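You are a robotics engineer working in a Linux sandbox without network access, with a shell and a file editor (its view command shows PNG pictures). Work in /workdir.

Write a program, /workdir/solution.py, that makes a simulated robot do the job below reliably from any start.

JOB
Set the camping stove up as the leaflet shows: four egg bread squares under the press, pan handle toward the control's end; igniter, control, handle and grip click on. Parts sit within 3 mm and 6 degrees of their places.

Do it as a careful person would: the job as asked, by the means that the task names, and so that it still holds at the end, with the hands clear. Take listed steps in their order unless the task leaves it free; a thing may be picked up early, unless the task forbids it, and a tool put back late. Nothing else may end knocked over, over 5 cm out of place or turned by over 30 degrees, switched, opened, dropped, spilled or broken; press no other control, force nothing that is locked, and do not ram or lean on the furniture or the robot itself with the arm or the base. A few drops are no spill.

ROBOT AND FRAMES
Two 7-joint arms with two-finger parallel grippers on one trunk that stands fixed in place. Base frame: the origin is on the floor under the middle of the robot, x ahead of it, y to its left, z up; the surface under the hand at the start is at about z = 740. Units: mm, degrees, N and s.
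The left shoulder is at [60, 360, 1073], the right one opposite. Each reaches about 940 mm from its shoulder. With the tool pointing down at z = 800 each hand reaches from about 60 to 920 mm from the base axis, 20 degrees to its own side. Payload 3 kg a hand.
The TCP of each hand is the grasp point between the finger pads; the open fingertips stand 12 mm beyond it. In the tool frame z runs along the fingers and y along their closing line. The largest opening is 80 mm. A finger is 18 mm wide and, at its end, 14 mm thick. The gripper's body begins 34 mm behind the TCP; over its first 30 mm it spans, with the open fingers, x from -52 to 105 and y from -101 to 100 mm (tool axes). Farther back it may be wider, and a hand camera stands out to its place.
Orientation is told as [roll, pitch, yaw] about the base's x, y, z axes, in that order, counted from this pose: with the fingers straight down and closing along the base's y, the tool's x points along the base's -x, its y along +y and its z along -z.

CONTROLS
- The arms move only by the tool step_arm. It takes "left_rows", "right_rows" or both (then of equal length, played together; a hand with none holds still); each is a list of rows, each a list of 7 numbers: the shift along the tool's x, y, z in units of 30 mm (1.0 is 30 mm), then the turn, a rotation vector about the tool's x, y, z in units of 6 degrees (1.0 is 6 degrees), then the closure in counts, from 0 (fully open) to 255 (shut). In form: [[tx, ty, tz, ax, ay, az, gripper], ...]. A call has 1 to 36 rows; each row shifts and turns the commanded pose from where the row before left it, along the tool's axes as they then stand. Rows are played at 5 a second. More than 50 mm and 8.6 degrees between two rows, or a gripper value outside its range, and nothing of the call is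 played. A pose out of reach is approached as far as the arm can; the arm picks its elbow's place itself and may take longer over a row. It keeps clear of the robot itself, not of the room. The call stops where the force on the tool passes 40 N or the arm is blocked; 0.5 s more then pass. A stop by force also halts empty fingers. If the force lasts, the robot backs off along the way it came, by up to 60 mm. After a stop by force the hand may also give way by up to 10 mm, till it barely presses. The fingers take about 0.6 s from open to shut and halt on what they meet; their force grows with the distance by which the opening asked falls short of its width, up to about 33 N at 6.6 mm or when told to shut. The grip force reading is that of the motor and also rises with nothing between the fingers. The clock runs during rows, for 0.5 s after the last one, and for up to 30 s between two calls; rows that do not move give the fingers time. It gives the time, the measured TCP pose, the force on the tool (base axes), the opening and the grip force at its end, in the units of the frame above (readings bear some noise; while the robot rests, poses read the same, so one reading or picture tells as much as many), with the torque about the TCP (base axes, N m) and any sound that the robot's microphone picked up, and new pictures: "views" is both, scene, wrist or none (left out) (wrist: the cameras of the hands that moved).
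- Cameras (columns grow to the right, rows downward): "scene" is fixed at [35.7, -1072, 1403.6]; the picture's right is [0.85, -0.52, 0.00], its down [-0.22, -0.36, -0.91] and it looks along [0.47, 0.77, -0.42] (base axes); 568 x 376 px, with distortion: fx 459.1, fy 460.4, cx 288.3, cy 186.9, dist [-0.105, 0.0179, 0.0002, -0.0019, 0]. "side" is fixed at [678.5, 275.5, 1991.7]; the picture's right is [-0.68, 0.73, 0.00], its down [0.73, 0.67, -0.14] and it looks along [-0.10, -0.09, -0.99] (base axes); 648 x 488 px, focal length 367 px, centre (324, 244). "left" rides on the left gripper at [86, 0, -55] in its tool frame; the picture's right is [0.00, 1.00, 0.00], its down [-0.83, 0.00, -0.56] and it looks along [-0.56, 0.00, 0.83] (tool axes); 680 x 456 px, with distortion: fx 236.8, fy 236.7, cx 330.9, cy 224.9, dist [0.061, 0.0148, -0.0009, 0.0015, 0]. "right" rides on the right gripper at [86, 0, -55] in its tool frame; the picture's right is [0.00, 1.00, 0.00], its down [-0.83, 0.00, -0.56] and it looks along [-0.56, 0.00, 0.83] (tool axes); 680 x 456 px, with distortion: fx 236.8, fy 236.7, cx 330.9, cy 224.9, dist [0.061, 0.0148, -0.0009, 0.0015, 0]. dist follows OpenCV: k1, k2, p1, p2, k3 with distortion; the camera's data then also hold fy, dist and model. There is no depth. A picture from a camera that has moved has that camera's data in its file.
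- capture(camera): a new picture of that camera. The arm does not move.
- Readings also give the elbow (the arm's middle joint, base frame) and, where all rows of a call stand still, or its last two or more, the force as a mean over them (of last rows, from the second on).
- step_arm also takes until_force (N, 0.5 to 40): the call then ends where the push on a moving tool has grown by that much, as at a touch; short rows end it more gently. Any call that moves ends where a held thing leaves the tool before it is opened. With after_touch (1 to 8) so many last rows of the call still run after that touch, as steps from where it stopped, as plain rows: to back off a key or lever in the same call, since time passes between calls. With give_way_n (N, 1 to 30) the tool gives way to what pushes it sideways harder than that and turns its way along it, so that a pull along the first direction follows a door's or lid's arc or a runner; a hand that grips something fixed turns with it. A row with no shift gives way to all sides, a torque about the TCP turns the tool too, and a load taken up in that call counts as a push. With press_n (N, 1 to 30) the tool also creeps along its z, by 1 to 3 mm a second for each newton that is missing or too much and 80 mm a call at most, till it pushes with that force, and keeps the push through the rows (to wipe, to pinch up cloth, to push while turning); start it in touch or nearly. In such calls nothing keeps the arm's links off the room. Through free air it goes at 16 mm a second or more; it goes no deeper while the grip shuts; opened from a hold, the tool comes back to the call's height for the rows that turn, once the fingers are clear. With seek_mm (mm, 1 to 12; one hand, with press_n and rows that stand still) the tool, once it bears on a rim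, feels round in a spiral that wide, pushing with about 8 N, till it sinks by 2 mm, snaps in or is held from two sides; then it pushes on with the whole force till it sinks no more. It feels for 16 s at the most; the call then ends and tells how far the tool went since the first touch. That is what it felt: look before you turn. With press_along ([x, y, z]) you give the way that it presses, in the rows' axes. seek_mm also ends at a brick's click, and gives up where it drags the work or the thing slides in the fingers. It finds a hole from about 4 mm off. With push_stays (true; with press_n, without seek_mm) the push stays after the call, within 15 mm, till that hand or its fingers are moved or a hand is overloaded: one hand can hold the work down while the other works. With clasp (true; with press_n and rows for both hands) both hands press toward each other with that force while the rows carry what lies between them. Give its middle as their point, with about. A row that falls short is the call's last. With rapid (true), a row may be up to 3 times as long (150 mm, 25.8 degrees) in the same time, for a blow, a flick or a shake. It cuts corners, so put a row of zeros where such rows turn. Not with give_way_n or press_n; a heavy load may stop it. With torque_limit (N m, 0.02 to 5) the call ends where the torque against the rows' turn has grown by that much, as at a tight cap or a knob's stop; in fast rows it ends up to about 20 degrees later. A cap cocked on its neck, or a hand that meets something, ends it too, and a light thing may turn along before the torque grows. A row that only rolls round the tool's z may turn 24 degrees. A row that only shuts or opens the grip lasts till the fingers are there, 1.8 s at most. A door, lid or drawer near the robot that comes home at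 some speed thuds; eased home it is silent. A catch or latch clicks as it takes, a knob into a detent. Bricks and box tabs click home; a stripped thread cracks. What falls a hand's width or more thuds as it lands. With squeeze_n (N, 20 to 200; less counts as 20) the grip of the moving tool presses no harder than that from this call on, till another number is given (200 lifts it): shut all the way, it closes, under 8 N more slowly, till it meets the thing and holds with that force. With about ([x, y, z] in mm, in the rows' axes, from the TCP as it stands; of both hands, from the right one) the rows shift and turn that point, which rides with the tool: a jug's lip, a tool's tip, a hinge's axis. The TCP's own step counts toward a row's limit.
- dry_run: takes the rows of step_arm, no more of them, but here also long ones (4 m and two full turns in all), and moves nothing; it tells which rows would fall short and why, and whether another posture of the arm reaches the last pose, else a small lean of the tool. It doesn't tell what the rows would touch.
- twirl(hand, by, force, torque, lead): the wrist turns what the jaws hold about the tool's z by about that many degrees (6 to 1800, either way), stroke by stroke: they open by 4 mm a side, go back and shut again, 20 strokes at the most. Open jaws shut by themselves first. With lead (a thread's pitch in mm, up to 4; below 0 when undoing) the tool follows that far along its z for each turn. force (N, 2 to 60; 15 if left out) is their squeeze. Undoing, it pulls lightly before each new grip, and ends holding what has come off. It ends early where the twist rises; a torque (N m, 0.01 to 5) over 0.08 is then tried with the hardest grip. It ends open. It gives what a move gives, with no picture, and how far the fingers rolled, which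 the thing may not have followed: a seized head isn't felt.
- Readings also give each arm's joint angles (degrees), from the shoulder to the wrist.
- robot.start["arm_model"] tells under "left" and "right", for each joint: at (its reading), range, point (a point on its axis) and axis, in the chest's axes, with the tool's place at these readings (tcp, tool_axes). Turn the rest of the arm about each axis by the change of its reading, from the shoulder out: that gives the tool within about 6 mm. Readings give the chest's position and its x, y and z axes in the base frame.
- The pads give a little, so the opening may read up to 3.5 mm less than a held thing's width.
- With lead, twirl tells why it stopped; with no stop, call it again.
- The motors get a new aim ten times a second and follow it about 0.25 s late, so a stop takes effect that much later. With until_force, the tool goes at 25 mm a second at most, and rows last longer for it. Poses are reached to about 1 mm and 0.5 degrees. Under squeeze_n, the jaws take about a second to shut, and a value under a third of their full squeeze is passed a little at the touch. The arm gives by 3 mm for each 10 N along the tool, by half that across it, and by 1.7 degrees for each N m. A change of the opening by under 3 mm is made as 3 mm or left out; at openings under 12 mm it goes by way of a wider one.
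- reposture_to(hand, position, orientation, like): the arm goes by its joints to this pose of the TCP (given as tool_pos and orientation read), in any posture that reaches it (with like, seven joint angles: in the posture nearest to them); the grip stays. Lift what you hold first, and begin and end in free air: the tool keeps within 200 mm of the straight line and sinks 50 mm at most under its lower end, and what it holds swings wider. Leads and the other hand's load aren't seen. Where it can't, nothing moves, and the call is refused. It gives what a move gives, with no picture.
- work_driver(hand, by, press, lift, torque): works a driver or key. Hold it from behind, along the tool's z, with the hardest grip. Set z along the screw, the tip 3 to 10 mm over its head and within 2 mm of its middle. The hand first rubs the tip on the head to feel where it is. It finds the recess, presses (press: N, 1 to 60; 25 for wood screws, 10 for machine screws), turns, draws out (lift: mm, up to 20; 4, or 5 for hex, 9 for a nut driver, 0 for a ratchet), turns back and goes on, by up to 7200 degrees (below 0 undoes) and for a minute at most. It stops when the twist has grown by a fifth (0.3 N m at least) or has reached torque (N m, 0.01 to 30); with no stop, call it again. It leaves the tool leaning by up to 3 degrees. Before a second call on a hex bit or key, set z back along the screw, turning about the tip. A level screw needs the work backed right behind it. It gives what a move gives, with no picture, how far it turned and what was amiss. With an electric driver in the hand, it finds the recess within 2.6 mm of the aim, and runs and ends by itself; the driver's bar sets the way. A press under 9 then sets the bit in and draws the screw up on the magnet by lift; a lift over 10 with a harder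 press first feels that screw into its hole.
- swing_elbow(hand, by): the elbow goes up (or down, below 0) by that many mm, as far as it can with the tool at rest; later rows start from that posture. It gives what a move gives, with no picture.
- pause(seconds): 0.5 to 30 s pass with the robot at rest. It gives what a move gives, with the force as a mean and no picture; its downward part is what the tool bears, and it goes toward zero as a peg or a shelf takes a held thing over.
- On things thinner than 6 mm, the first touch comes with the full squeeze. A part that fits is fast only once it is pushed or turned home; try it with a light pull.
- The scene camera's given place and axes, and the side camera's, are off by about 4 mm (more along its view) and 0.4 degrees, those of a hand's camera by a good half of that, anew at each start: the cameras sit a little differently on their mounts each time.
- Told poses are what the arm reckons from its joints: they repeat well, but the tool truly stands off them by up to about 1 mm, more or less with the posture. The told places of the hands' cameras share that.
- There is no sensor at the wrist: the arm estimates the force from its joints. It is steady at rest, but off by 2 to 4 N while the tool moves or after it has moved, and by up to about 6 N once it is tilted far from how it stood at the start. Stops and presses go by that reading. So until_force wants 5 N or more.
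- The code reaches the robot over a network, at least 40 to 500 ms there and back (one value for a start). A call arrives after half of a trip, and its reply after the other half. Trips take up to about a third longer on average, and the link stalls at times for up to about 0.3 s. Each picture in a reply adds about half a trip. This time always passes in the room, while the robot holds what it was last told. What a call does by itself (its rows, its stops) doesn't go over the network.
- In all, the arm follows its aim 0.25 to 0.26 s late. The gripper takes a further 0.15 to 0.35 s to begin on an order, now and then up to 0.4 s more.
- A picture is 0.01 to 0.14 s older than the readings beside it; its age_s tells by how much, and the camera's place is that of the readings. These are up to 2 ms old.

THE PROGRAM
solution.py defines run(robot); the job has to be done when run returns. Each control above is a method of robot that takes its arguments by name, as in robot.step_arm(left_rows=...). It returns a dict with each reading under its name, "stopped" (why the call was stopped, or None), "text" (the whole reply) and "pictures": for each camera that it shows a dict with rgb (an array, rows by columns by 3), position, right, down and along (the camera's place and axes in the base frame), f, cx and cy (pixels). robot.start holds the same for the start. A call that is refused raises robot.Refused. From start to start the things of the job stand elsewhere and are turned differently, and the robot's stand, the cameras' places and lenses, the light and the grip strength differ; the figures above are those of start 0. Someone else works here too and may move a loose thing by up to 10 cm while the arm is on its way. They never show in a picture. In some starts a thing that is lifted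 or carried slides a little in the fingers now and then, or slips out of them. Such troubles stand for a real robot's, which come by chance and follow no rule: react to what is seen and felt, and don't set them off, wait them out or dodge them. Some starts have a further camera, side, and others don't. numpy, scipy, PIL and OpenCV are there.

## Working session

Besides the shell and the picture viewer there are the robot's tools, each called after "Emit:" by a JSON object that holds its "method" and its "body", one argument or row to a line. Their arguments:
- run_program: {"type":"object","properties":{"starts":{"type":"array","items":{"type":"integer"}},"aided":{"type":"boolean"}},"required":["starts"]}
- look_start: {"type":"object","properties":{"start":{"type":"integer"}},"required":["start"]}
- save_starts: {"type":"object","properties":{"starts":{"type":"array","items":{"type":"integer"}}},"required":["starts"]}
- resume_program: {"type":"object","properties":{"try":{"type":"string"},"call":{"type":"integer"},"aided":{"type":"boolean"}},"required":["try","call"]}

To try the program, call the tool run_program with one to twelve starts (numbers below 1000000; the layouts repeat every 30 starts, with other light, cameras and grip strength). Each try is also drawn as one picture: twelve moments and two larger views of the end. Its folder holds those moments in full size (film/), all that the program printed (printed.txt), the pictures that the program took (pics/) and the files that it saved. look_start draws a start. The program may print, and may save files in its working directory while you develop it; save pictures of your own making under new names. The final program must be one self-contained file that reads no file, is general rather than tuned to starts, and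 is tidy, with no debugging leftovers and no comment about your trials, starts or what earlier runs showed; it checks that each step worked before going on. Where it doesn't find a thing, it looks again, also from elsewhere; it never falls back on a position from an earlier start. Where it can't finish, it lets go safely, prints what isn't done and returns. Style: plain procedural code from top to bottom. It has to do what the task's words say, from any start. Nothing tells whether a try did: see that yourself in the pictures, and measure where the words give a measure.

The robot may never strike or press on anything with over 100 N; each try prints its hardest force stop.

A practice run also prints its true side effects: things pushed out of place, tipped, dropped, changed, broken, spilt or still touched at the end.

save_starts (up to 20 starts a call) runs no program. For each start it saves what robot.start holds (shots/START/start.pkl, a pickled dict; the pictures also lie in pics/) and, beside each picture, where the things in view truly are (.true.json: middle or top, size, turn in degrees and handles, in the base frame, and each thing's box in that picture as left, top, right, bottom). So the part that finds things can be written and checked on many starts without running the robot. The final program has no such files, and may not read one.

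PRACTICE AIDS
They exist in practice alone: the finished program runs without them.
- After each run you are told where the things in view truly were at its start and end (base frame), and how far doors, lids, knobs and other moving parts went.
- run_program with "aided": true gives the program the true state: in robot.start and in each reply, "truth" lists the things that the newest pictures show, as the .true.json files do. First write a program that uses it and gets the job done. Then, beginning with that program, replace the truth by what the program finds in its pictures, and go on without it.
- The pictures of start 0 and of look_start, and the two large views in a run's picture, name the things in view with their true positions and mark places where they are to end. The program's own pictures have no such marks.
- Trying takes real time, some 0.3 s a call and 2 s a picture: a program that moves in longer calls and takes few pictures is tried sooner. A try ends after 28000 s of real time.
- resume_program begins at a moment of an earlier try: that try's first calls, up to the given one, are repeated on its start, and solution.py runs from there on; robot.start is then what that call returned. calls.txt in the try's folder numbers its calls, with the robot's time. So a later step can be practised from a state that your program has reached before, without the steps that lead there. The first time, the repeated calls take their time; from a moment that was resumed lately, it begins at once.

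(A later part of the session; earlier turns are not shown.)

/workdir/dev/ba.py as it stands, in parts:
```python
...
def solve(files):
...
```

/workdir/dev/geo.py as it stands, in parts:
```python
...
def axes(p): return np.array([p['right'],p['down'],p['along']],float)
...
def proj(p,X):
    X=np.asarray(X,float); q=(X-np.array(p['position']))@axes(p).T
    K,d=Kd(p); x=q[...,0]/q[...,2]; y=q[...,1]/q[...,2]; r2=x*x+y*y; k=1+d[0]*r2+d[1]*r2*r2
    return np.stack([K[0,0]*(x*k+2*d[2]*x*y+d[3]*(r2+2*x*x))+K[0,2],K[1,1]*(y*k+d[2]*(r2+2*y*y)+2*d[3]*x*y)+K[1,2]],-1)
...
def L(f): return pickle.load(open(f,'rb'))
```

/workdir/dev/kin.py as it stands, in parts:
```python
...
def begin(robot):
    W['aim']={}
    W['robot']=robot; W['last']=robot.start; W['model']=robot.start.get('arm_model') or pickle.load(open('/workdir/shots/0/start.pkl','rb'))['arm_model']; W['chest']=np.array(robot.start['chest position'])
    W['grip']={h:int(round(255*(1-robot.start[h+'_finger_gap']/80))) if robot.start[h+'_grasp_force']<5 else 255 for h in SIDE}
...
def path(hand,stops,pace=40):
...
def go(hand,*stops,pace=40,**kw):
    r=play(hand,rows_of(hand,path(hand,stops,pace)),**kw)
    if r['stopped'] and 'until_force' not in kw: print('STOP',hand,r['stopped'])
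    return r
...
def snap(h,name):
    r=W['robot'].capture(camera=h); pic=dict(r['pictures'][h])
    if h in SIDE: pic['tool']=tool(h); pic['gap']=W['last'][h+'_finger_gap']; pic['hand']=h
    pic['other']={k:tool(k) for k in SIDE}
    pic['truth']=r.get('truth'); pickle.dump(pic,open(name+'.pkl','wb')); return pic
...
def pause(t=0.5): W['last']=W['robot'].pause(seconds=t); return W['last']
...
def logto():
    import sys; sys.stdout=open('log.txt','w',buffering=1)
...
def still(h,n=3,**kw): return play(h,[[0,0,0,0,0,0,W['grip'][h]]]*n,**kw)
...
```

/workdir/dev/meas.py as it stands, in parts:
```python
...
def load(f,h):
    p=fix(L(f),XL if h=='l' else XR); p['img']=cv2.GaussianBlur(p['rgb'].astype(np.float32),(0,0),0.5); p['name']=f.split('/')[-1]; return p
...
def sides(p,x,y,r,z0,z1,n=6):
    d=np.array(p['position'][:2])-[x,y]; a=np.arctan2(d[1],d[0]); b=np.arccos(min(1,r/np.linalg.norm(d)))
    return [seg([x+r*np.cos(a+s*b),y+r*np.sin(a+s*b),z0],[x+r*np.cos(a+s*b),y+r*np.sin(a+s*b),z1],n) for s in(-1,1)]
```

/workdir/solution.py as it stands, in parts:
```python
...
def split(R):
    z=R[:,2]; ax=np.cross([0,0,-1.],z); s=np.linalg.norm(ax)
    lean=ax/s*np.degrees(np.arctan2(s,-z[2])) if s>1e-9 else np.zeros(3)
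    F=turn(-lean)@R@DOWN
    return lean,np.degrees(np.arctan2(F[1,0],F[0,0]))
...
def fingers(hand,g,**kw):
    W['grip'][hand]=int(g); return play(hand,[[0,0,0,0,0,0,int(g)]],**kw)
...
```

```bash
cd /workdir; cat runs/014_start31/log.txt | sed 's/np.float64//g'
```

```text
settle [((0.63), (0.35)), ((1.12), (0.64)), ((0.7), (0.3)), ((0.51), (0.3))]
([-0.6, -0.1, -0.1], [-0.4, -0.1, 0.2])
t=12.7 p=[406.5, -119.2, 754.9] o=[-0.3, 0.3, 60.2] F=[0.1, 0.8, -0.8] T=[-0.03, -0.06, -0.13] gap=33.2 gf=28.9 stop=None 
control (1, 0) [((0.79), (0.37)), ((1.45), (0.42)), ((1.22), (0.46)), ((0.7), (0.42))] ([-0.6, 0.5, 10.2], [-0.1, 0.2, -0.1]) [-0.1, -1.0, -1.6] [579.0, -127.0, 819.0]
control (2, 0) [((0.54), (0.65)), ((0.46), (0.24)), ((0.36), (0.24)), ((0.91), (0.41))] ([0.1, 0.1, 10.6], [0.3, 0.2, 0.4]) [0.5, -0.1, -0.7] [581.0, -127.0, 820.0]
control (-1, 0) [((0.65), (0.33)), ((0.73), (0.37)), ((1.05), (0.25)), ((0.95), (0.37))] ([0.1, -0.1, 0.6], [0.0, -0.5, -0.1]) [0.3, 0.4, -0.2] [578.0, -128.0, 810.0]
control (-2, 0) [((0.87), (0.25)), ((0.62), (0.3)), ((0.87), (0.37)), ((0.51), (0.3))] ([0.3, -0.4, 0.4], [0.3, -0.0, 0.3]) [0.2, 0.3, 0.8] [578.0, -128.0, 810.0]
control (0, 1) [((0.22), (0.55)), ((0.33), (0.3)), ((0.37), (0.37)), ((0.36), (0.25))] ([-0.3, 0.2, 9.8], [-0.2, 0.3, -0.2]) [1.2, 0.2, 0.0] [579.0, -126.0, 819.0]
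control (0, 2) [((0.5), (0.42)), ((0.73), (0.22)), ((0.82), (0.14)), ((0.86), (0.36))] ([0.8, 0.1, 10.4], [0.1, -0.1, -0.0]) [1.6, 0.3, -1.0] [580.0, -126.0, 820.0]
control (0, -1) [((1.12), (0.14)), ((0.54), (0.14)), ((0.55), (0.36)), ((0.45), (0.14))] ([-0.5, 0.6, 8.6], [0.1, -0.1, -0.0]) [0.0, -0.3, -0.8] [578.0, -128.0, 818.0]
control (0, -2) [((1.22), (0.36)), ((0.93), (0.14)), ((0.88), (0.14)), ((0.63), (0.14))] ([0.9, -0.8, 10.3], [-0.4, 0.2, -0.0]) [-0.2, -0.1, -1.1] [580.0, -130.0, 820.0]
([3.0, 1.7, 10.6], [0.1, -0.1, -0.0])
SEEK control ([-1.3, -0.2, -1.2], [0.7, -0.1, -0.1]) t=83.1 p=[577.7, -128.2, 812.8] o=[0.3, 0.6, -75.1] F=[-0.4, 0.8, -0.1] T=[-0.11, 0.01, 0.02] gap=33.2 gf=29.1 stop=stopped in row 3 (right hand): it sank and bears again, or is held from two sides; the com the right tool went since the first touch=[-4.0, -2.0, -11.8] heard=snap
  TRUTH gas control [578.0, -128.0, 809.0] yaw -90.0 tilt 0 [799.0, 819.0]
  TRUTH gas control [578.0, -128.0, 809.0] yaw -90.0 tilt 0 [799.0, 819.0]
settle [((0.47), (0.24)), ((0.24), (0.22))]
([0.3, -0.5, 0.2], [-0.0, 0.4, 0.1])
t=94.8 p=[546.2, -285.6, 755.3] o=[0.0, 0.3, 0.0] F=[0.6, 0.6, -1.4] T=[-0.11, -0.08, -0.18] gap=52.4 gf=29.0 stop=None 
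base (0, 1) [((0.81), (0.14)), ((0.44), (0.14)), ((0.96), (0.14)), ((0.49), (0.32))] ([0.8, -1.0, 11.6], [0.1, 0.1, -0.0]) [-0.4, -2.2, -0.5] [634.0, -10.0, 825.0]
base (0, 2) [((1.0), (0.1)), ((1.32), (0.14)), ((1.12), (0.32)), ((1.51), (0.32))] ([1.2, -0.8, 13.2], [0.3, 0.2, -0.0]) [0.6, -0.3, -0.6] [635.0, -9.0, 826.0]
base (0, 3) [((1.83), (0.36)), ((0.66), (0.41)), ((0.65), (0.32)), ((0.42), (0.41))] ([1.2, 0.2, 14.1], [0.2, -0.3, 0.0]) [0.1, 0.2, -0.1] [635.0, -7.0, 828.0]
base (0, -1) [((0.71), (0.36)), ((0.64), (0.41)), ((0.81), (0.32)), ((0.75), (0.46))] ([0.3, 0.5, 0.2], [-0.1, -0.1, -0.0]) [-0.4, -0.9, 0.9] [634.0, -10.0, 814.0]
base (0, -2) [((0.75), (0.32)), ((0.71), (0.37)), ((1.09), (0.41)), ((0.65), (0.36))] ([0.4, 0.8, 0.3], [-0.2, -0.1, -0.0]) [0.7, -1.5, -0.8] [634.0, -11.0, 814.0]
base (0, -3) [((1.37), (0.42)), ((0.55), (0.36)), ((0.64), (0.5)), ((0.51), (0.41))] ([-0.2, 0.9, 12.6], [0.0, 0.1, -0.2]) [0.2, 0.3, -1.2] [633.0, -12.0, 826.0]
([2.8, 2.5, 14.0], [0.4, 0.3, -0.2])
SEEK base ([1.2, -0.2, -0.5], [-0.0, -0.3, -0.2]) t=149.9 p=[635.2, -10.2, 816.5] o=[0.0, -0.3, -0.2] F=[0.3, -0.5, -0.6] T=[0.03, -0.1, -0.05] gap=52.1 gf=27.9 stop=stopped in row 3 (right hand): it sank and bears again, or is held from two sides; the com the right tool went since the first touch=[-2.0, -2.9, -14.3]
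  TRUTH burner base [635.0, -10.0, 814.0] yaw -75.0 tilt 0 [802.0, 825.0]
  TRUTH burner base [635.0, -10.0, 814.0] yaw -75.0 tilt 0 [802.0, 825.0]
settle [((0.51), (0.24)), ((0.51), (0.3)), ((1.4), (0.32)), ((0.17), (0.32))]
([-0.3, -0.9, -0.2], [0.0, 0.1, -0.3])
t=163.1 p=[389.3, -220.0, 753.2] o=[-0.1, -0.3, -0.2] F=[0.2, 0.5, -0.5] T=[-0.2, -0.12, -0.09] gap=55.5 gf=28.8 stop=None 
ring (0, 1) [((1.55), (0.24)), ((0.59), (0.24)), ((0.64), (0.32)), ((1.49), (0.42))] ([0.4, -1.0, -0.1], [-0.0, -0.2, -0.1]) [-0.4, -0.5, -1.0] [635.0, -10.0, 826.0]
ring (0, 2) [((1.28), (0.24)), ((0.67), (0.5)), ((1.1), (0.24)), ((0.5), (0.32))] ([0.2, -0.7, -0.3], [-0.1, 0.3, -0.1]) [-1.9, -2.9, -0.3] [635.0, -9.0, 826.0]
ring (0, 3) [((0.62), (0.2)), ((0.83), (0.54)), ((0.58), (0.2)), ((0.68), (0.2))] ([-0.3, 0.1, 4.9], [-0.3, -0.2, -0.0]) [0.5, -0.9, -1.2] [634.0, -7.0, 830.0]
ring (0, -1) [((0.64), (0.5)), ((0.24), (0.52)), ((0.62), (0.17)), ((0.45), (0.17))] ([0.6, -0.4, 0.1], [0.2, 0.2, 0.4]) [0.0, -0.3, 0.3] [635.0, -11.0, 826.0]
ring (0, -2) [((0.77), (0.58)), ((0.57), (0.42)), ((0.59), (0.17)), ((0.47), (0.17))] ([0.1, -0.1, -0.4], [-0.0, -0.1, -0.1]) [-0.3, 1.0, -0.2] [635.0, -12.0, 826.0]
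ring (0, -3) [((0.55), (0.17)), ((0.47), (0.57)), ((0.58), (0.17)), ((0.52), (0.17))] ([0.2, 0.8, 0.0], [0.3, 0.3, -0.1]) [0.8, 1.8, -2.6] [634.0, -12.0, 826.0]
([2.0, 2.2, 4.8], [-0.0, -0.1, -0.1])
SEEK ring ([0.9, -0.1, -0.6], [-0.0, -0.3, -0.2]) t=216.2 p=[634.9, -10.1, 832.6] o=[0.0, -0.3, -0.2] F=[0.6, 0.6, -1.1] T=[-0.01, -0.23, -0.03] gap=55.5 gf=29.5 stop=stopped in row 3 (right hand): it sank and bears again, or is held from two sides; the com the right tool went since the first touch=[-1.0, -2.5, -5.2]
  TRUTH flame ring [635.0, -10.0, 826.0] yaw -129.0 tilt 1 [820.0, 832.0]
  TRUTH flame ring [635.0, -10.0, 826.0] yaw -129.0 tilt 0 [820.0, 831.0]
settle [((1.64), (0.1)), ((0.99), (0.1)), ((0.41), (0.1)), ((0.36), (0.14))]
([0.4, -1.3, 0.4], [0.0, 0.0, -0.4])
t=229.8 p=[786.4, -395.3, 755.3] o=[0.0, 0.1, -0.4] F=[-0.8, -0.2, -0.9] T=[-0.05, -0.19, 0.15] gap=54.9 gf=29.0 stop=None 
cover (0, 1) [((2.54), (0.4)), ((0.75), (0.0)), ((0.54), (0.14)), ((1.31), (0.1))] ([0.3, -0.5, 2.0], [-0.0, 0.1, 0.1]) [-0.7, -0.4, -1.0] [633.0, -9.0, 835.0]
cover (0, 2) [((0.6), (0.14)), ((0.7), (0.6)), ((0.64), (0.14)), ((0.46), (0.14))] ([0.5, -0.2, 2.2], [-0.0, 0.1, 0.1]) [0.0, -0.2, -0.4] [634.0, -8.0, 835.0]
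cover (0, 3) [((1.02), (0.14)), ((0.5), (0.37)), ((0.44), (0.44)), ((1.03), (0.46))] ([-0.4, -1.1, 2.4], [0.1, -0.3, 0.2]) [-0.7, -2.7, -2.6] [633.0, -8.0, 836.0]
cover (0, -1) [((1.21), (0.44)), ((0.65), (0.46)), ((0.95), (0.46)), ((0.41), (0.36))] ([0.2, -0.1, 2.0], [-0.1, -0.2, 0.1]) [0.2, -1.0, -0.8] [633.0, -11.0, 835.0]
cover (0, -2) [((1.18), (0.22)), ((0.94), (0.24)), ((0.75), (0.22)), ((1.09), (0.32))] ([-0.1, 0.6, 1.9], [0.1, 0.3, 0.1]) [0.0, 0.0, -0.4] [633.0, -11.0, 835.0]
cover (0, -3) [((0.64), (0.24)), ((0.81), (0.55)), ((0.47), (0.32)), ((1.01), (0.24))] ([0.0, -0.2, 2.0], [-0.1, -0.2, -0.0]) [0.7, -0.2, -0.9] [633.0, -13.0, 835.0]
([3.3, 2.2, 5.1], [0.3, -0.1, 0.0])
SEEK cover ([0.3, -2.2, -0.2], [-0.8, 0.3, -0.1]) t=292.6 p=[634.3, -12.2, 840.8] o=[-0.8, 0.3, -0.1] F=[0.0, -0.3, -0.5] T=[-0.13, -0.13, -0.18] gap=54.9 gf=29.2 stop=stopped in row 3 (right hand): it sank and bears again, or is held from two sides; the com the right tool went since the first touch=[-3.1, -4.1, -5.3]
  TRUTH flame cover [633.0, -12.0, 833.0] yaw 82.0 tilt 0 [826.0, 840.0]
  TRUTH flame cover [633.0, -12.0, 833.0] yaw 82.0 tilt 0 [826.0, 840.0]
  TRUTH camping stove [641.0, -41.0, 778.0] yaw -90.0 tilt 0 [740.0, 816.0]
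settle [((0.66), (0.14)), ((0.73), (0.1)), ((0.41), (0.1)), ((0.77), (0.4))]
([0.8, 0.5, 0.3], [0.0, 0.0, -0.1])
t=306.1 p=[632.8, -303.5, 758.4] o=[0.0, 0.0, 0.9] F=[-0.6, 0.4, -0.4] T=[-0.21, -0.16, -0.12] gap=27.7 gf=27.2 stop=stopped in row 1 (right hand): the held thing left the tool; the commanded pose is now the 
t=309.0 p=[632.4, -303.9, 760.4] o=[0.0, -0.1, 1.0] F=[1.1, 0.5, -0.7] T=[-0.31, -0.03, -0.07] gap=17.3 gf=29.2 stop=None 
```

```bash
cd /workdir
cat > tmp/o2.py <<'E'
import sys,glob; sys.path.insert(0,'dev')
from geo import *
out=[]
for s in sys.argv[1:]:
    V=[L(f) for f in sorted(glob.glob(f'runs/006_start{s}/s[lr]?.pkl'))]
    xs=np.arange(1080,250,-2.);ys=np.arange(720,-620,-2.)
    X=np.stack(np.broadcast_arrays(xs[:,None],ys[None],745.),-1); A=[]
    for p in V:
        q=(X-p['position'])@axes(p).T; uv=proj(p,X).astype(np.float32); im=cv2.remap(p['rgb'],uv[...,0],uv[...,1],1).astype(np.float32)
        ok=(q[...,2]>50)&(abs(q[...,0]/q[...,2])<1.3)&(uv[...,0]>0)&(uv[...,0]<679)&(uv[...,1]>0)&((uv[...,1]<283)|((abs(uv[...,0]-331)<80)&(uv[...,1]<440)))
        ok&=np.linalg.norm(q,axis=-1)<520
        im[~ok]=np.nan; A.append(im)
    import warnings; warnings.simplefilter('ignore')
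    out.append(np.nan_to_num(np.nanmedian(A,0)).astype(np.uint8)[:,:,::-1])
cv2.imwrite('tmp/a.png',np.vstack([np.hstack(out[i:i+2]) for i in range(0,len(out),2)]))
E
python3 tmp/o2.py 2 3 4 5 7 10
```

```text
(no output)
```

View /workdir/tmp/a.png

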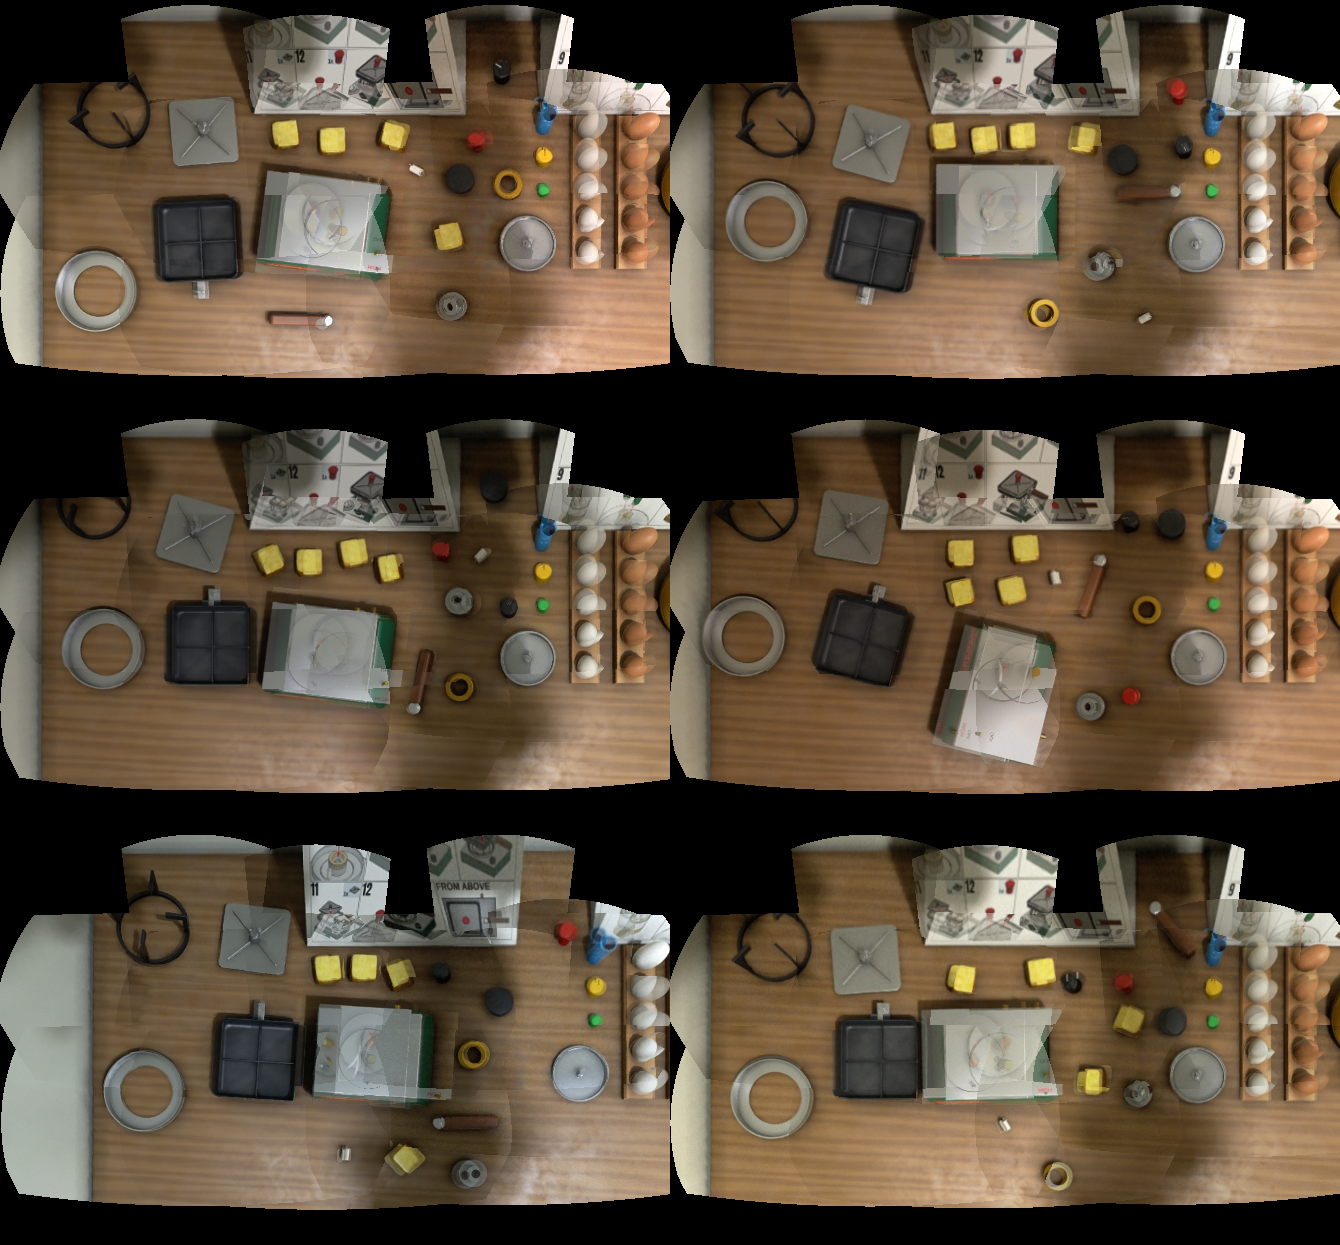

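```bash
mkdir -p /workdir/src; cd /workdir
cat > src/a_shapes.py <<'E'
"""Sets up the camping stove as its leaflet shows.

The hand cameras find the parts by colour and measure them by their edges. Each grip
and each path is checked against a height map of the table before the arm moves, and
each part is measured again once it is in its place. Units: mm, degrees, N.
"""
import itertools

import cv2
import numpy as np
from scipy.spatial.transform import Rotation

SIDE = {'left': 1, 'right': -1}
DOWN = np.diag([-1.0, 1.0, -1.0])
UP = np.array([0.0, 0.0, 1.0])
LENS = np.array([86.0, 0.0, -55.0])
TABLE = 740.0

# All that the program has learnt about the robot and the room.
W = {}


# ---------------------------------------------------------------- poses

def vec(*values):
    return np.array(values, float)


def turn(rotvec):
    return Rotation.from_rotvec(np.radians(np.asarray(rotvec, float))).as_matrix()


def spin(angle):
    return turn([0, 0, angle])


def wrap(angle, period=360.0):
    return (angle + period / 2) % period - period / 2


def pose(p=(0, 0, 0), R=np.eye(3)):
    T = np.eye(4)
    T[:3, :3], T[:3, 3] = R, p
    return T


def flat(x, y, z, yaw=0.0):
    return pose((x, y, z), spin(yaw))


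def moved(T, shift):
    return pose(T[:3, 3] + shift, T[:3, :3])


def carry(T, points):
    return points @ T[:3, :3].T + T[:3, 3]


def inverse(T):
    return pose(-T[:3, :3].T @ T[:3, 3], T[:3, :3].T)


def heading(v):
    return np.degrees(np.arctan2(v[1], v[0]))


def tilt(T):
    return np.degrees(np.arccos(np.clip(T[2, 2], -1, 1)))


def apart(A, B):
    return np.linalg.norm(A[:2, 3] - B[:2, 3])


def attitude(yaw=0.0, pitch=0.0, roll=0.0):
    """Tool axes. The camera looks toward yaw, and a positive pitch lifts it."""
    return spin(yaw) @ turn([roll, pitch, 0]) @ DOWN


# ---------------------------------------------------------------- shapes of the parts

def block(a, b, r, z0, z1, x=0.0, y=0.0, yaw=0.0, wall=np.inf, flare=0.0, tone=None, edges='t'):
    """A prism with half sizes a and b and corner radius r, narrower by flare at its foot.

    edges names the outlines that show well: top, bottom, inner top and sides.
    """
    return dict(a=a, b=b, r=r, z0=z0, z1=z1, at=flat(x, y, 0, yaw), wall=wall, flare=flare,
                tone=tone, edges=edges)


def disc(r, z0, z1, **more):
    return block(r, r, r, z0, z1, **more)


def radial(r0, r1, width, z0, z1, yaw, **more):
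    x, y, _ = spin(yaw) @ vec((r0 + r1) / 2, 0, 0)
    return block((r1 - r0) / 2, width / 2, 0.5, z0, z1, x, y, yaw, **more)


DIAGONALS = (45, 135, 225, 315)
SHAPES = {
    'stove': [block(118, 88, 1, 54, 57.8, tone='grey'), block(120, 90, 5, 0, 54, edges=''),
              disc(49, 57.8, 62.3, x=-30), disc(8, 62, 75, x=-30, tone='brass', edges='ts'),
              disc(3.3, 58, 69.5, x=88, y=-55, edges='ts'), disc(3, 62, 74, x=-30, y=-40, edges=''),
              block(5, 8, 1, 20, 34, x=60, y=97, edges='')],
    'pan': [block(80, 80, 14, 0, 26.5, wall=3, flare=4, edges='ti'),
            block(75, 75, 10, 0, 3.6, tone='dark', edges=''),
            block(16.5, 11, 0.5, 19.5, 23.5, x=96.5, tone='grey'), disc(3.3, 23.5, 33, x=100, edges='')],
    'bowl': [disc(80, 0, 15, wall=3, flare=2.4), disc(77, 0, 3, wall=25.5, tone='grey', edges='i')],
    'press': [block(66, 66, 10, 0, 4.5, tone='grey'), disc(11, 5, 21, edges='ts'), disc(3.3, 21, 34, edges='')],
    'stand': [disc(73.5, 0, 5, wall=7.5, tone='dark', edges='ti')]
    + [radial(35, 73, 5, 35, 47, a, tone='dark') for a in DIAGONALS]
    + [radial(65, 73, 5, 5, 35, a, edges='') for a in DIAGONALS],
    'bread': [block(24.3, 24.3, 6, 0, 17, tone='yellow')],
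    'grip': [disc(17, 21, 25, tone='red'), disc(14, 0, 21, flare=3, edges='b')],
    'ring': [disc(28, 0, 11, wall=11, tone='brass', edges='tis')],
    'cover': [disc(28, 5, 13, tone='dark', edges='tbs'), disc(16, 0, 5, edges='')],
    'base': [disc(27, 0, 18, wall=18.7, tone='grey', edges='ts'), disc(16, 18, 23, wall=7.7, edges='ti')],
    'control': [disc(17, 0, 19.5, tone='dark', edges='tbs')],
    'handle': [disc(12, 0, 15.5, tone='grey'), block(51.5, 11, 3, 1, 14, x=63.5, tone='brown')],
    'igniter': [disc(7, 0, 19.5, tone='grey', edges='tbs'), disc(1.2, 19.5, 24, edges='s')],
}

# After how many degrees a part looks the same again; 0 for a round one.
PERIOD = dict(stove=360, pan=360, bowl=0, press=90, stand=90, bread=90, grip=0, ring=0, cover=0,
              base=0, control=0, handle=360, igniter=0)


def kind(name):
    return name.split()[0]


def beyond(s, q):
    """How far points in a prism's own axes lie outside its top outline."""
    dx, dy = np.abs(q[..., 0]) - s['a'] + s['r'], np.abs(q[..., 1]) - s['b'] + s['r']
    return np.hypot(np.maximum(dx, 0), np.maximum(dy, 0)) + np.minimum(np.maximum(dx, dy), 0) - s['r']


def inside(name, points, skin=0.0):
    """Which points in the part's frame lie within skin of its material."""
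    hit = np.zeros(points.shape[:-1], bool)
    for s in SHAPES[kind(name)]:
        q = carry(inverse(s['at']), points)
        d = beyond(s, q) + s['flare'] * (s['z1'] - q[..., 2]) / (s['z1'] - s['z0'])
        hit |= (d < skin) & (d > -s['wall'] - skin) & (q[..., 2] > s['z0'] - skin) & (q[..., 2] < s['z1'] + skin)
    return hit


def loop(s, z, inset, step):
    """Points and tangents round a prism, inset from its top outline."""
    r = max(s['r'] - inset, 0.1)
    a, b = s['a'] - s['r'], s['b'] - s['r']
    points, tangents = [], []
    for k, (u, v) in enumerate([(a, b), (b, a)] * 2):
        length = 2 * v + np.pi * r / 2
        n = max(round(length / step), 1)
        t = (np.arange(n) + 0.5) * length / n
        angle = np.maximum(t - 2 * v, 0) / r
        R = s['at'][:3, :3] @ spin(90 * k)
        points.append(np.c_[u + r * np.cos(angle), np.minimum(t - v, v) + r * np.sin(angle), 0 * t + z] @ R.T)
        tangents.append(np.c_[-np.sin(angle), np.cos(angle), 0 * t] @ R.T)
    return np.vstack(points) + s['at'][:3, 3], np.vstack(tangents)


def radius(name):
    return max(np.linalg.norm(s['at'][:2, 3]) + np.hypot(s['a'] - s['r'], s['b'] - s['r']) + s['r']
               for s in SHAPES[kind(name)])


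def height(name):
    return max(s['z1'] for s in SHAPES[kind(name)])


def outline(name, eye):
    """Points and tangents on the part's edges, in its frame, as seen from eye."""
    step = 1.5 + radius(name) / 22
    lines = []
    for s in SHAPES[kind(name)]:
        for edge, z, inset in (('t', s['z1'], 0), ('b', s['z0'], s['flare']), ('i', s['z1'], s['wall'])):
            if edge in s['edges']:
                lines.append(loop(s, z, inset, step))
        towards = eye - s['at'][:3, 3]
        if 's' in s['edges'] and np.hypot(*towards[:2]) > 1.5 * s['r']:
            z = np.arange(s['z0'] + 1.5, s['z1'] - 1, min(step, 2.5))
            for side in (-1, 1):
                angle = heading(towards) + side * np.degrees(np.arccos(s['r'] / np.hypot(*towards[:2])))
                foot = s['at'][:3, 3] + spin(angle) @ vec(s['r'], 0, 0)
                lines.append((foot + z[:, None] * UP, np.tile(UP, (len(z), 1))))
    return np.vstack([p for p, _ in lines]), np.vstack([t for _, t in lines])


def hull(name, step=4.0):
    """Points all over the part's outside, in its frame."""
    points = []
    for s in SHAPES[kind(name)]:
        for f in np.linspace(0, 1, int((s['z1'] - s['z0']) / step) + 2):
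            points.append(loop(s, s['z1'] + f * (s['z0'] - s['z1']), f * s['flare'], step)[0])
    return np.vstack(points)


E
cat > src/b_look.py <<'E'
# ---------------------------------------------------------------- pictures

# Edges of a finger as the hand camera sees them: tool x, y outward from the pad's face, z.
FINGER_EDGES = np.array([
    [(8.97, 14.17, 9.17), (8.28, -0.23, 9.25)], [(9.06, 9.16, 8.58), (8.87, 9.4, -6.26)],
    [(8.8, 7.68, -6.75), (-8.41, 7.86, -6.34)], [(-8.41, 7.86, -6.34), (-8.75, 0.5, -5.66)],
    [(8.97, 14.17, 9.17), (8.77, 14.42, -6.59)], [(8.78, 16.07, -6.8), (10.45, 25.13, -22.98)],
    [(10.45, 25.13, -22.98), (10.18, 25.36, -29.11)], [(-8.41, 7.86, -6.34), (-10.35, 16.22, -20.71)],
    [(10.07, 11.74, -23.18), (10.61, 11.29, -31.45)], [(10.22, 16.51, -23.2), (10.07, 11.74, -23.18)]])
FINGER_SHIFT = vec(-0.54, 0.0, 0.0)

# The boxes that hold a finger: x, y outward from the pad's face, z.
FINGER_BOXES = [((-9, 9), (0, 14.4), (-7, 12)), ((-10.5, 10.5), (7, 20), (-15, -7)),
                ((-10.5, 10.5), (11, 26), (-34, -15))]


def project(view, points):
    """Pixels of points; those behind the lens or far to its side land outside the picture."""
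    q = (points - view['at'][:3, 3]) @ view['at'][:3, :3]
    depth = np.maximum(q[..., 2], 1e-3)
    x, y = np.clip(q[..., 0] / depth, -3, 3), np.clip(q[..., 1] / depth, -3, 3)
    k1, k2, p1, p2 = view['dist'][:4]
    r2 = x * x + y * y
    k = 1 + r2 * (k1 + k2 * r2)
    return np.stack([view['f'] * (x * k + 2 * p1 * x * y + p2 * (r2 + 2 * x * x)) + view['cx'],
                     view['fy'] * (y * k + p1 * (r2 + 2 * y * y) + 2 * p2 * x * y) + view['cy']], -1)


def sample(image, pixels, smooth=cv2.INTER_LINEAR):
    shape = pixels.shape[:-1]
    grid = np.ascontiguousarray(pixels, np.float32).reshape(-1, shape[-1], 2)
    return cv2.remap(image, grid, None, smooth).reshape(shape + image.shape[2:])


def finger_corners(gap, side):
    return [np.array([(x, side * (gap / 2 + y), z) for x, y, z in itertools.product(*box)])
            for box in FINGER_BOXES]


def make_view(picture, hand, at_tool, gap):
    """A hand camera's picture with its true place and a mask of what the fingers leave free."""
    view = {key: picture[key] for key in ('f', 'fy', 'cx', 'cy', 'dist')}
    told = pose(picture['position'], np.c_[picture['right'], picture['down'], picture['along']])
    view.update(at=told @ W['mount'][hand], tool=at_tool, hand=hand, rgb=picture['rgb'], slopes={})
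    view['log'] = cv2.GaussianBlur(np.log(picture['rgb'].astype(np.float32) + 25), (0, 0), 0.6)
    view['frame'] = np.zeros(picture['rgb'].shape[:2], np.float32)
    view['frame'][4:-20, 4:-4] = 1
    view['free'] = view['frame'].copy()
    for side in (-1, 1):
        for corners in finger_corners(gap, side):
            rim = cv2.convexHull(project(view, carry(at_tool, corners)).round().astype(np.int32))
            cv2.fillConvexPoly(view['free'], rim, 0)
    view['free'] = cv2.erode(view['free'], np.ones((7, 7)))
    return view


def slopes(view, blur):
    """The products of the colour gradients, from which an edge of any direction can be read."""
    if blur not in view['slopes']:
        soft = cv2.GaussianBlur(view['log'], (0, 0), blur)
        gx, gy = (cv2.Sobel(soft, -1, *order) * (blur + 0.5) / 8 for order in ((1, 0), (0, 1)))
        view['slopes'][blur] = np.dstack([(gx * gx).sum(2), (gx * gy).sum(2), (gy * gy).sum(2)])
    return view['slopes'][blur]


def hidden(points, eye, things):
    """Which points the things, given as (name, pose), hide from eye."""
    rays = eye - points
    rays /= np.linalg.norm(rays, axis=1, keepdims=True)
    trail = points[:, None] + np.geomspace(1.2, 110, 26)[:, None] * rays[:, None]
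    hit = np.zeros(len(points), bool)
    for name, T in things:
        local = carry(inverse(T), trail)
        near = (np.abs(local[..., :2]).max(-1) < radius(name)) & (local[..., 2] < height(name))
        solid = np.zeros(near.shape, bool)
        solid[near] = inside(name, local[near], -0.25)
        hit |= solid.any(1)
    return hit


def in_sight(view, points):
    pixels = project(view, points)[None]
    ahead_of_fingers = carry(inverse(view['tool']), points)[:, 0] > 11
    return np.where(ahead_of_fingers, sample(view['frame'], pixels)[0], sample(view['free'], pixels)[0]) > 0.9


def visible_edges(name, T, view, others=()):
    eye = view['at'][:3, 3]
    points, tangents = outline(name, carry(inverse(T), eye))
    points, tangents = carry(T, points), tangents @ T[:3, :3].T
    shown = in_sight(view, points)
    shown[shown] = ~hidden(points[shown], eye, [(name, T), *others])
    return points[shown], tangents[shown]


# ---------------------------------------------------------------- fitting a shape to edges

def nudges(steps, pivot):
    """Rigid motions from rows of shifts and turns in the pivot's axes."""
    D = np.tile(np.eye(4), (len(steps), 1, 1))
    D[:, :3, :3], D[:, :3, 3] = turn(steps[:, 3:]), steps[:, :3]
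    return pivot @ D @ inverse(pivot)


def trace(view, edges, D):
    """Pixels and unit normals of the edge points under each of the motions D."""
    points, tangents = edges
    R = D[:, :3, :3].transpose(0, 2, 1)
    placed = points @ R + D[:, None, :3, 3]
    pixels = project(view, placed)
    along = project(view, placed + 0.3 * tangents @ R) - pixels
    along /= np.linalg.norm(along, axis=-1, keepdims=True) + 1e-9
    return pixels, along[..., ::-1] * [-1, 1]


def edge_strength(view, edges, D, blur):
    """For each motion and point, from 0 to 1, how well the picture has an edge of that direction."""
    pixels, n = trace(view, edges, D)
    xx, xy, yy = np.moveaxis(sample(slopes(view, blur), pixels), -1, 0)
    across = np.maximum(xx * n[..., 0] ** 2 + 2 * xy * n[..., 0] * n[..., 1] + yy * n[..., 1] ** 2, 0)
    across, along = np.sqrt(across), np.sqrt(np.maximum(xx + yy - across, 0))
    return np.maximum(across - 2 * along, 0) / (across + 0.06)


def nearest_edges(view, pixels, normals, reach):
    """How far along its normal the strongest edge near each pixel lies, and whether there is one."""
    steps = np.arange(-reach - 1, reach + 1.01, 0.5)
    profile = sample(view['log'], pixels[:, None] + steps[:, None] * normals[:, None], cv2.INTER_CUBIC)
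    slope = np.linalg.norm(profile[:, 2:] - profile[:, :-2], axis=2)
    best = 1 + np.argmax(slope[:, 1:-1], 1)
    a, b, c = (slope[np.arange(len(best)), best + k] for k in (-1, 0, 1))
    fraction = np.clip(0.5 * (a - c) / np.minimum(a - 2 * b + c, -1e-6), -1, 1)
    return steps[best + 1] + 0.5 * fraction, (b >= a) & (b >= c) & (b > 0.05)


def search_edges(pairs, pivot, span, tries):
    """The motion within span that lays the edges best on the pictures, found from coarse to fine."""
    rng = np.random.default_rng(0)
    pairs = [(view, (p[::len(p) // 50 + 1], t[::len(p) // 50 + 1])) for view, (p, t) in pairs]
    scales = [view['f'] / np.linalg.norm(p.mean(0) - view['at'][:3, 3]) for view, (p, _) in pairs]
    lever = np.radians(max(np.linalg.norm(p - pivot[:3, 3], axis=1).max() for _, (p, _) in pairs))
    extent = span * np.repeat([1, lever], 3)
    pitch = max((np.prod(np.maximum(2 * extent, 1)[span > 0]) / tries) ** (1 / np.count_nonzero(span)), 0.5)
    steps = rng.uniform(-1, 1, (tries, 6)) * span
    steps[0] = 0
    for _ in range(4):
        score = 0
        for (view, edges), scale in zip(pairs, scales):
            blur = float(np.clip(2 ** np.round(np.log2(0.5 * pitch * scale)), 1, 4))
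            score = score + edge_strength(view, edges, nudges(steps, pivot), blur).sum(1)
        leaders = steps[np.argsort(-score)[:12]]
        spread = np.minimum(span / 2, 0.6 * pitch / np.repeat([1, lever], 3))
        steps = np.vstack([leaders, np.repeat(leaders, 20, 0) + rng.normal(size=(240, 6)) * spread])
        steps = np.clip(steps, -span, span)
        pitch *= 0.55
    return leaders[0]


def polish_edges(pairs, pivot, span, step):
    """Least squares from step on, to a fraction of a pixel; span acts as a loose prior."""
    free = np.flatnonzero(span)
    step = step.copy()
    for reach in (2.5, 2, 1.5, 1.5, 1.5):
        D = nudges(np.vstack([step, step + 1e-3 * np.eye(6)[free]]), pivot)
        H, g = np.diag(1 / span[free] ** 2), -step[free] / span[free] ** 2
        for view, edges in pairs:
            pixels, normals = trace(view, edges, D)
            miss, found = nearest_edges(view, pixels[0], normals[0], reach)
            J = ((pixels[1:] - pixels[0]) * normals[0]).sum(-1) / 1e-3
            weight = found / (1 + (miss / (0.4 * reach)) ** 2)
            H, g = H + (J * weight) @ J.T, g + (J * weight) @ miss
        step[free] += np.linalg.solve(H, g)
    return step


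def fit(name, T, views, span, pivot=None, others=(), tries=500):
    """The pose near T that fits the views best, and the share of its edges that they confirm.

    span limits the shifts and turns along the axes of pivot, by default the room's at the part.
    """
    pivot = pose(T[:3, 3]) if pivot is None else pivot
    span = np.array(span, float)
    for coarse in (True, False):
        pairs = [(view, visible_edges(name, T, view, others)) for view in views]
        pairs = [pair for pair in pairs if len(pair[1][0]) >= 12]
        if not pairs:
            return T, 0.0
        step = search_edges(pairs, pivot, span, tries) if coarse else polish_edges(pairs, pivot, span, np.zeros(6))
        D = nudges(step[None], pivot)
        T = D[0] @ T
    return T, float(np.concatenate([edge_strength(view, edges, D, 1.0)[0] for view, edges in pairs]).mean())


def calibrate(hand, picture, at_tool, gap):
    """Finds how the hand camera really sits on its mount, from where it sees the fingers."""
    W['mount'][hand] = np.eye(4)
    view = make_view(picture, hand, at_tool, gap)
    ends = np.vstack([(FINGER_EDGES + FINGER_SHIFT + [0, gap / 2, 0]) * [1, side, 1] for side in (-1, 1)])
    along = ends[:, 1] - ends[:, 0]
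    points = ends[:, :1] + np.linspace(0.15, 0.85, 8)[:, None] * along[:, None]
    tangents = np.repeat(along / np.linalg.norm(along, axis=1, keepdims=True), 8, 0)
    pairs = [(view, (carry(at_tool, points.reshape(-1, 3)), tangents @ at_tool[:3, :3].T))]
    step = search_edges(pairs, view['at'], vec(6, 6, 12, 0, 0, 0), 8000)
    step = polish_edges(pairs, view['at'], vec(6, 6, 12, 0.4, 0.4, 0.4), step)
    W['mount'][hand] = inverse(nudges(step[None], np.eye(4))[0])


E
cat > dev/off.py <<'E'
# offline helpers: exec the src modules, load survey data
import glob,pickle,sys,time,json,warnings
warnings.simplefilter('ignore')
for f in sorted(glob.glob('/workdir/src/[a-z]_*.py')): exec(compile(open(f).read(),f,'exec'))
np.set_printoptions(suppress=True,precision=2,linewidth=170)
L=lambda f:pickle.load(open(f,'rb'))
NAMES={'camping stove':'stove','drip bowl':'bowl','burner base':'base','flame ring':'ring','flame cover':'cover','pot stand':'stand','griddle pan':'pan','egg bread square':'bread','bread press':'press','igniter':'igniter','gas control':'control','griddle handle':'handle','press grip':'grip'}
def true_pose(t):
    n=NAMES[t['name']]; off={'stove':(0,7,0),'pan':(16.5,0,0),'handle':(51.5,0,0)}.get(n,(0,0,0)); p=np.array(t['centre'],float)-spin(t['yaw'])@off; p[2]=t['foot_top_z'][0]
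    return n,flat(*p,t['yaw'])
def truth_of(s):
    things={}
    for f in glob.glob(f'/workdir/shots/{s}/pics/*.true.json'):
        for t in json.load(open(f))['things']: things[(t['name'],tuple(t['centre']))]=t
    return [true_pose(t) for t in things.values() if t['name'] in NAMES]
def tool_of(r,h): return pose(r[h+'_tool_pos'],Rotation.from_euler('xyz',r[h+'_orientation'],degrees=True).as_matrix()@DOWN)
def cal_start(s):
    d=L(f'/workdir/shots/{s}/start.pkl'); W['mount']={}
    for h in SIDE: calibrate(h,d['pictures'][h],tool_of(d,h),d[h+'_finger_gap'])
    return d
def old_view(f,h=None):
    p=L(f); h=p.get('hand',h); at=pose(p['position'],np.c_[p['right'],p['down'],p['along']])
    if 'tool' in p: T=pose(*p['tool'])
    else: T=at@inverse(pose(LENS,np.c_[[0,1,0],[-.82646,0,-.563],[-.563,0,.82646]]))
    v=make_view(p,h,T,p.get('gap',80)); v['name']=f.split('/')[-1][:-4]; return v
def overlay(name,T,view,size=300,others=()):
    P=visible_edges(name,T,view,others)[0]
    u=project(view,carry(T,hull(name))); u=np.clip(u,0,[680,456]); lo=u.min(0);hi=u.max(0); c=(lo+hi)/2; k=size/(max(hi-lo)*1.2+10)
    im=cv2.warpAffine((255*(view['rgb'][:,:,::-1]/255)**.7).astype(np.uint8),np.array([[k,0,size/2-k*c[0]],[0,k,size/2-k*c[1]]]),(size,size),flags=cv2.INTER_CUBIC)
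    for q in project(view,P): cv2.circle(im,tuple(int(a) for a in (k*(q-c)+size/2)*16),14,(0,0,255) if kind(name)!='grip' else (0,255,0),-1,cv2.LINE_AA,4)
    return np.ascontiguousarray(im[::-1,::-1])
def sheet(T,out='/workdir/tmp/a.png',cols=5):
    T=list(T)
    while len(T)%cols: T.append(T[0]*0)
    cv2.imwrite(out,np.vstack([np.hstack(T[i:i+cols]) for i in range(0,len(T),cols)]))
E
cat > tmp/t1.py <<'E'
exec(open('/workdir/dev/off.py').read())
_,xs=L('tmp/finger.pkl'); E=[]
t=time.time()
for s in range(20):
    cal_start(s)
    for k,h in enumerate(SIDE):
        M=W['mount'][h]; x=np.r_[M[:3,3],np.degrees(Rotation.from_matrix(M[:3,:3]).as_rotvec())]; E.append(x-xs[2*s+k])
E=np.array(E); print(time.time()-t,E.mean(0),E.std(0),abs(E-E.mean(0)).max(0))
E
python3 tmp/t1.py
```

```text
3.0638012886047363 [ 0.03  0.02  0.17 -0.06 -0.03  0.  ] [0.36 0.43 0.27 0.07 0.05 0.07] [1.08 1.34 0.59 0.15 0.1  0.13]
```

```bash
cd /workdir; cat > tmp/t2.py <<'E'
exec(open('/workdir/dev/off.py').read())
for s in range(4):
    d=L(f'/workdir/shots/{s}/start.pkl')
    for h in SIDE:
        p=d['pictures'][h]; at=inverse(tool_of(d,h))@pose(p['position'],np.c_[p['right'],p['down'],p['along']]); print(s,h,at[:3,3],at[:3,2]*100,d[h+'_finger_gap'],[k for k in p if k!='rgb'] if s==0 else '')
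for f in sorted(glob.glob('runs/007_start1/peg?.pkl')+glob.glob('runs/009_start1/i[0-4].pkl')):
    p=L(f); at=inverse(pose(*p['tool']))@pose(p['position'],np.c_[p['right'],p['down'],p['along']]); print(at[:3,3],at[:3,2]*100,p['gap'],p.get('age_s'))
E
python3 tmp/t2.py
```

```text
0 left [ 84.7    0.3  -55.05] [-56.26  -0.07  82.68] 79.9 ['position', 'right', 'down', 'along', 'f', 'cx', 'cy', 'fy', 'dist', 'model', 'age_s']
0 right [ 85.5   -0.1  -55.55] [-56.35  -0.08  82.61] 79.9 ['position', 'right', 'down', 'along', 'f', 'cx', 'cy', 'fy', 'dist', 'model', 'age_s']
1 left [ 86.4   -0.1  -54.95] [-56.27  -0.02  82.66] 80.1 
1 right [ 86.     0.15 -55.2 ] [-56.27  -0.08  82.66] 80.1 
2 left [ 86.2    0.35 -55.25] [-56.36   0.14  82.6 ] 80.0 
2 right [ 85.4   0.1 -55.8] [-56.3    0.11  82.64] 80.0 
3 left [ 86.3  -0.1 -55.2] [-56.23   0.05  82.69] 80.1 
3 right [ 86.3    0.25 -55.4 ] [-56.2    0.    82.71] 80.1 
[ 85.9    0.05 -55.6 ] [-56.27  -0.07  82.67] 80.1 0.015
[ 85.4   0.4 -55.3] [-56.27  -0.17  82.66] 80.1 0.025
[ 85.8   -0.16 -55.25] [-56.26  -0.06  82.68] 80.1 0.02
[ 85.5    0.29 -55.25] [-56.19  -0.11  82.73] 80.1 0.021
[ 85.99  -0.1  -55.3 ] [-56.32   0.05  82.62] 80.1 0.032
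[ 85.9   0.4 -55.3] [-56.36  -0.14  82.61] 80.1 0.036
[ 85.32  -0.07 -55.25] [-56.27  -0.09  82.67] 12.9 0.013
[ 85.35   0.63 -55.3 ] [-56.21  -0.1   82.7 ] 33.9 0.015
[ 86.21  -0.06 -55.06] [-56.32   0.    82.64] 33.9 0.037
[ 86.22  -0.07 -55.11] [-56.19   0.01  82.72] 13.2 0.018
[ 84.85   0.25 -55.19] [-56.16  -0.15  82.75] 13.2 0.036
```

```bash
cd /workdir; cat dev/kin.py > solution.py; cat >> solution.py <<'E'
def run(robot):
    logto(); begin(robot); h='right'
    go('left',(P(450,380,1000),attitude(0)))
    rng=np.random.default_rng(0); R=attitude(20); t=P(640,-30,880)
    go(h,(t+[0,0,60],R),(t,R)); pause()
    for i in range(20):
        q=t+rng.uniform(-1,1,3)*(3 if i<10 else 12); go(h,(q,R),pace=10)
        if i%2: pause()
        pic=snap(h,f'n{i:02d}'); pic['cmd']=q; pickle.dump(pic,open(f'n{i:02d}.pkl','wb'))
E
```

```text
(no output)
```

Emit:
{"method": "run_program", "body": {
  "starts": [1],
  "aided": true
}}

```text
start 1: the program ran to its end; ended at 47 s after 53 calls; force stops 0; side effects: none; picture: runs/015_start1/film.png
truly, at the start (base frame, mm): camping stove middle [641.0, -40.0, 778.0], turned -90.0 degrees; drip bowl middle [463.0, 401.0, 747.0], turned 14.0 degrees; burner base middle [546.0, -285.0, 751.0], turned -77.0 degrees; flame ring middle [390.0, -220.0, 745.0], turned -130.0 degrees; flame cover middle [786.0, -394.0, 747.0], turned 81.0 degrees; pot stand middle [894.0, 412.0, 763.0], turned -130.0 degrees; griddle pan middle [618.0, 193.0, 756.0], turned 4.0 degrees; egg bread square middle [787.0, 62.0, 749.0], turned -87.0 degrees; egg bread square middle [790.0, -33.0, 749.0], turned 45.0 degrees; egg bread square middle [632.0, -304.0, 749.0], turned -89.0 degrees; egg bread square middle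 [713.0, -289.0, 749.0], turned -84.0 degrees; bread press middle [823.0, 204.0, 757.0], turned -91.0 degrees; igniter middle [450.0, -25.0, 747.0], turned -151.0 degrees; gas control middle [407.0, -119.0, 750.0], turned 45.0 degrees; griddle handle middle [666.0, -201.0, 748.0], turned 7.0 degrees; press grip middle [712.0, -387.0, 753.0], turned 111.0 degrees
truly, at the end (base frame, mm): camping stove middle [641.0, -40.0, 778.0], turned -90.0 degrees; drip bowl middle [463.0, 401.0, 747.0], turned 14.0 degrees; burner base middle [546.0, -285.0, 751.0], turned -77.0 degrees; flame ring middle [390.0, -220.0, 745.0], turned -130.0 degrees; flame cover middle [786.0, -394.0, 747.0], turned 81.0 degrees; pot stand middle [894.0, 412.0, 763.0], turned -130.0 degrees; griddle pan middle [618.0, 193.0, 756.0], turned 4.0 degrees; egg bread square middle [787.0, 62.0, 749.0], turned -87.0 degrees; egg bread square middle [790.0, -33.0, 749.0], turned 45.0 degrees; egg bread square middle [632.0, -304.0, 749.0], turned -89.0 degrees; egg bread square middle [713.0, -289.0, 749.0], turned -84.0 degrees; bread press middle [823.0, 204.0, 757.0], turned -91.0 degrees; igniter middle [450.0, -25.0, 747.0], turned -151.0 degrees; gas control middle [407.0, -119.0, 750.0], turned 45.0 degrees; griddle handle middle [666.0, -201.0, 748.0], turned 7.0 degrees; press grip middle [712.0, -387.0, 753.0], turned 111.0 degrees
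```

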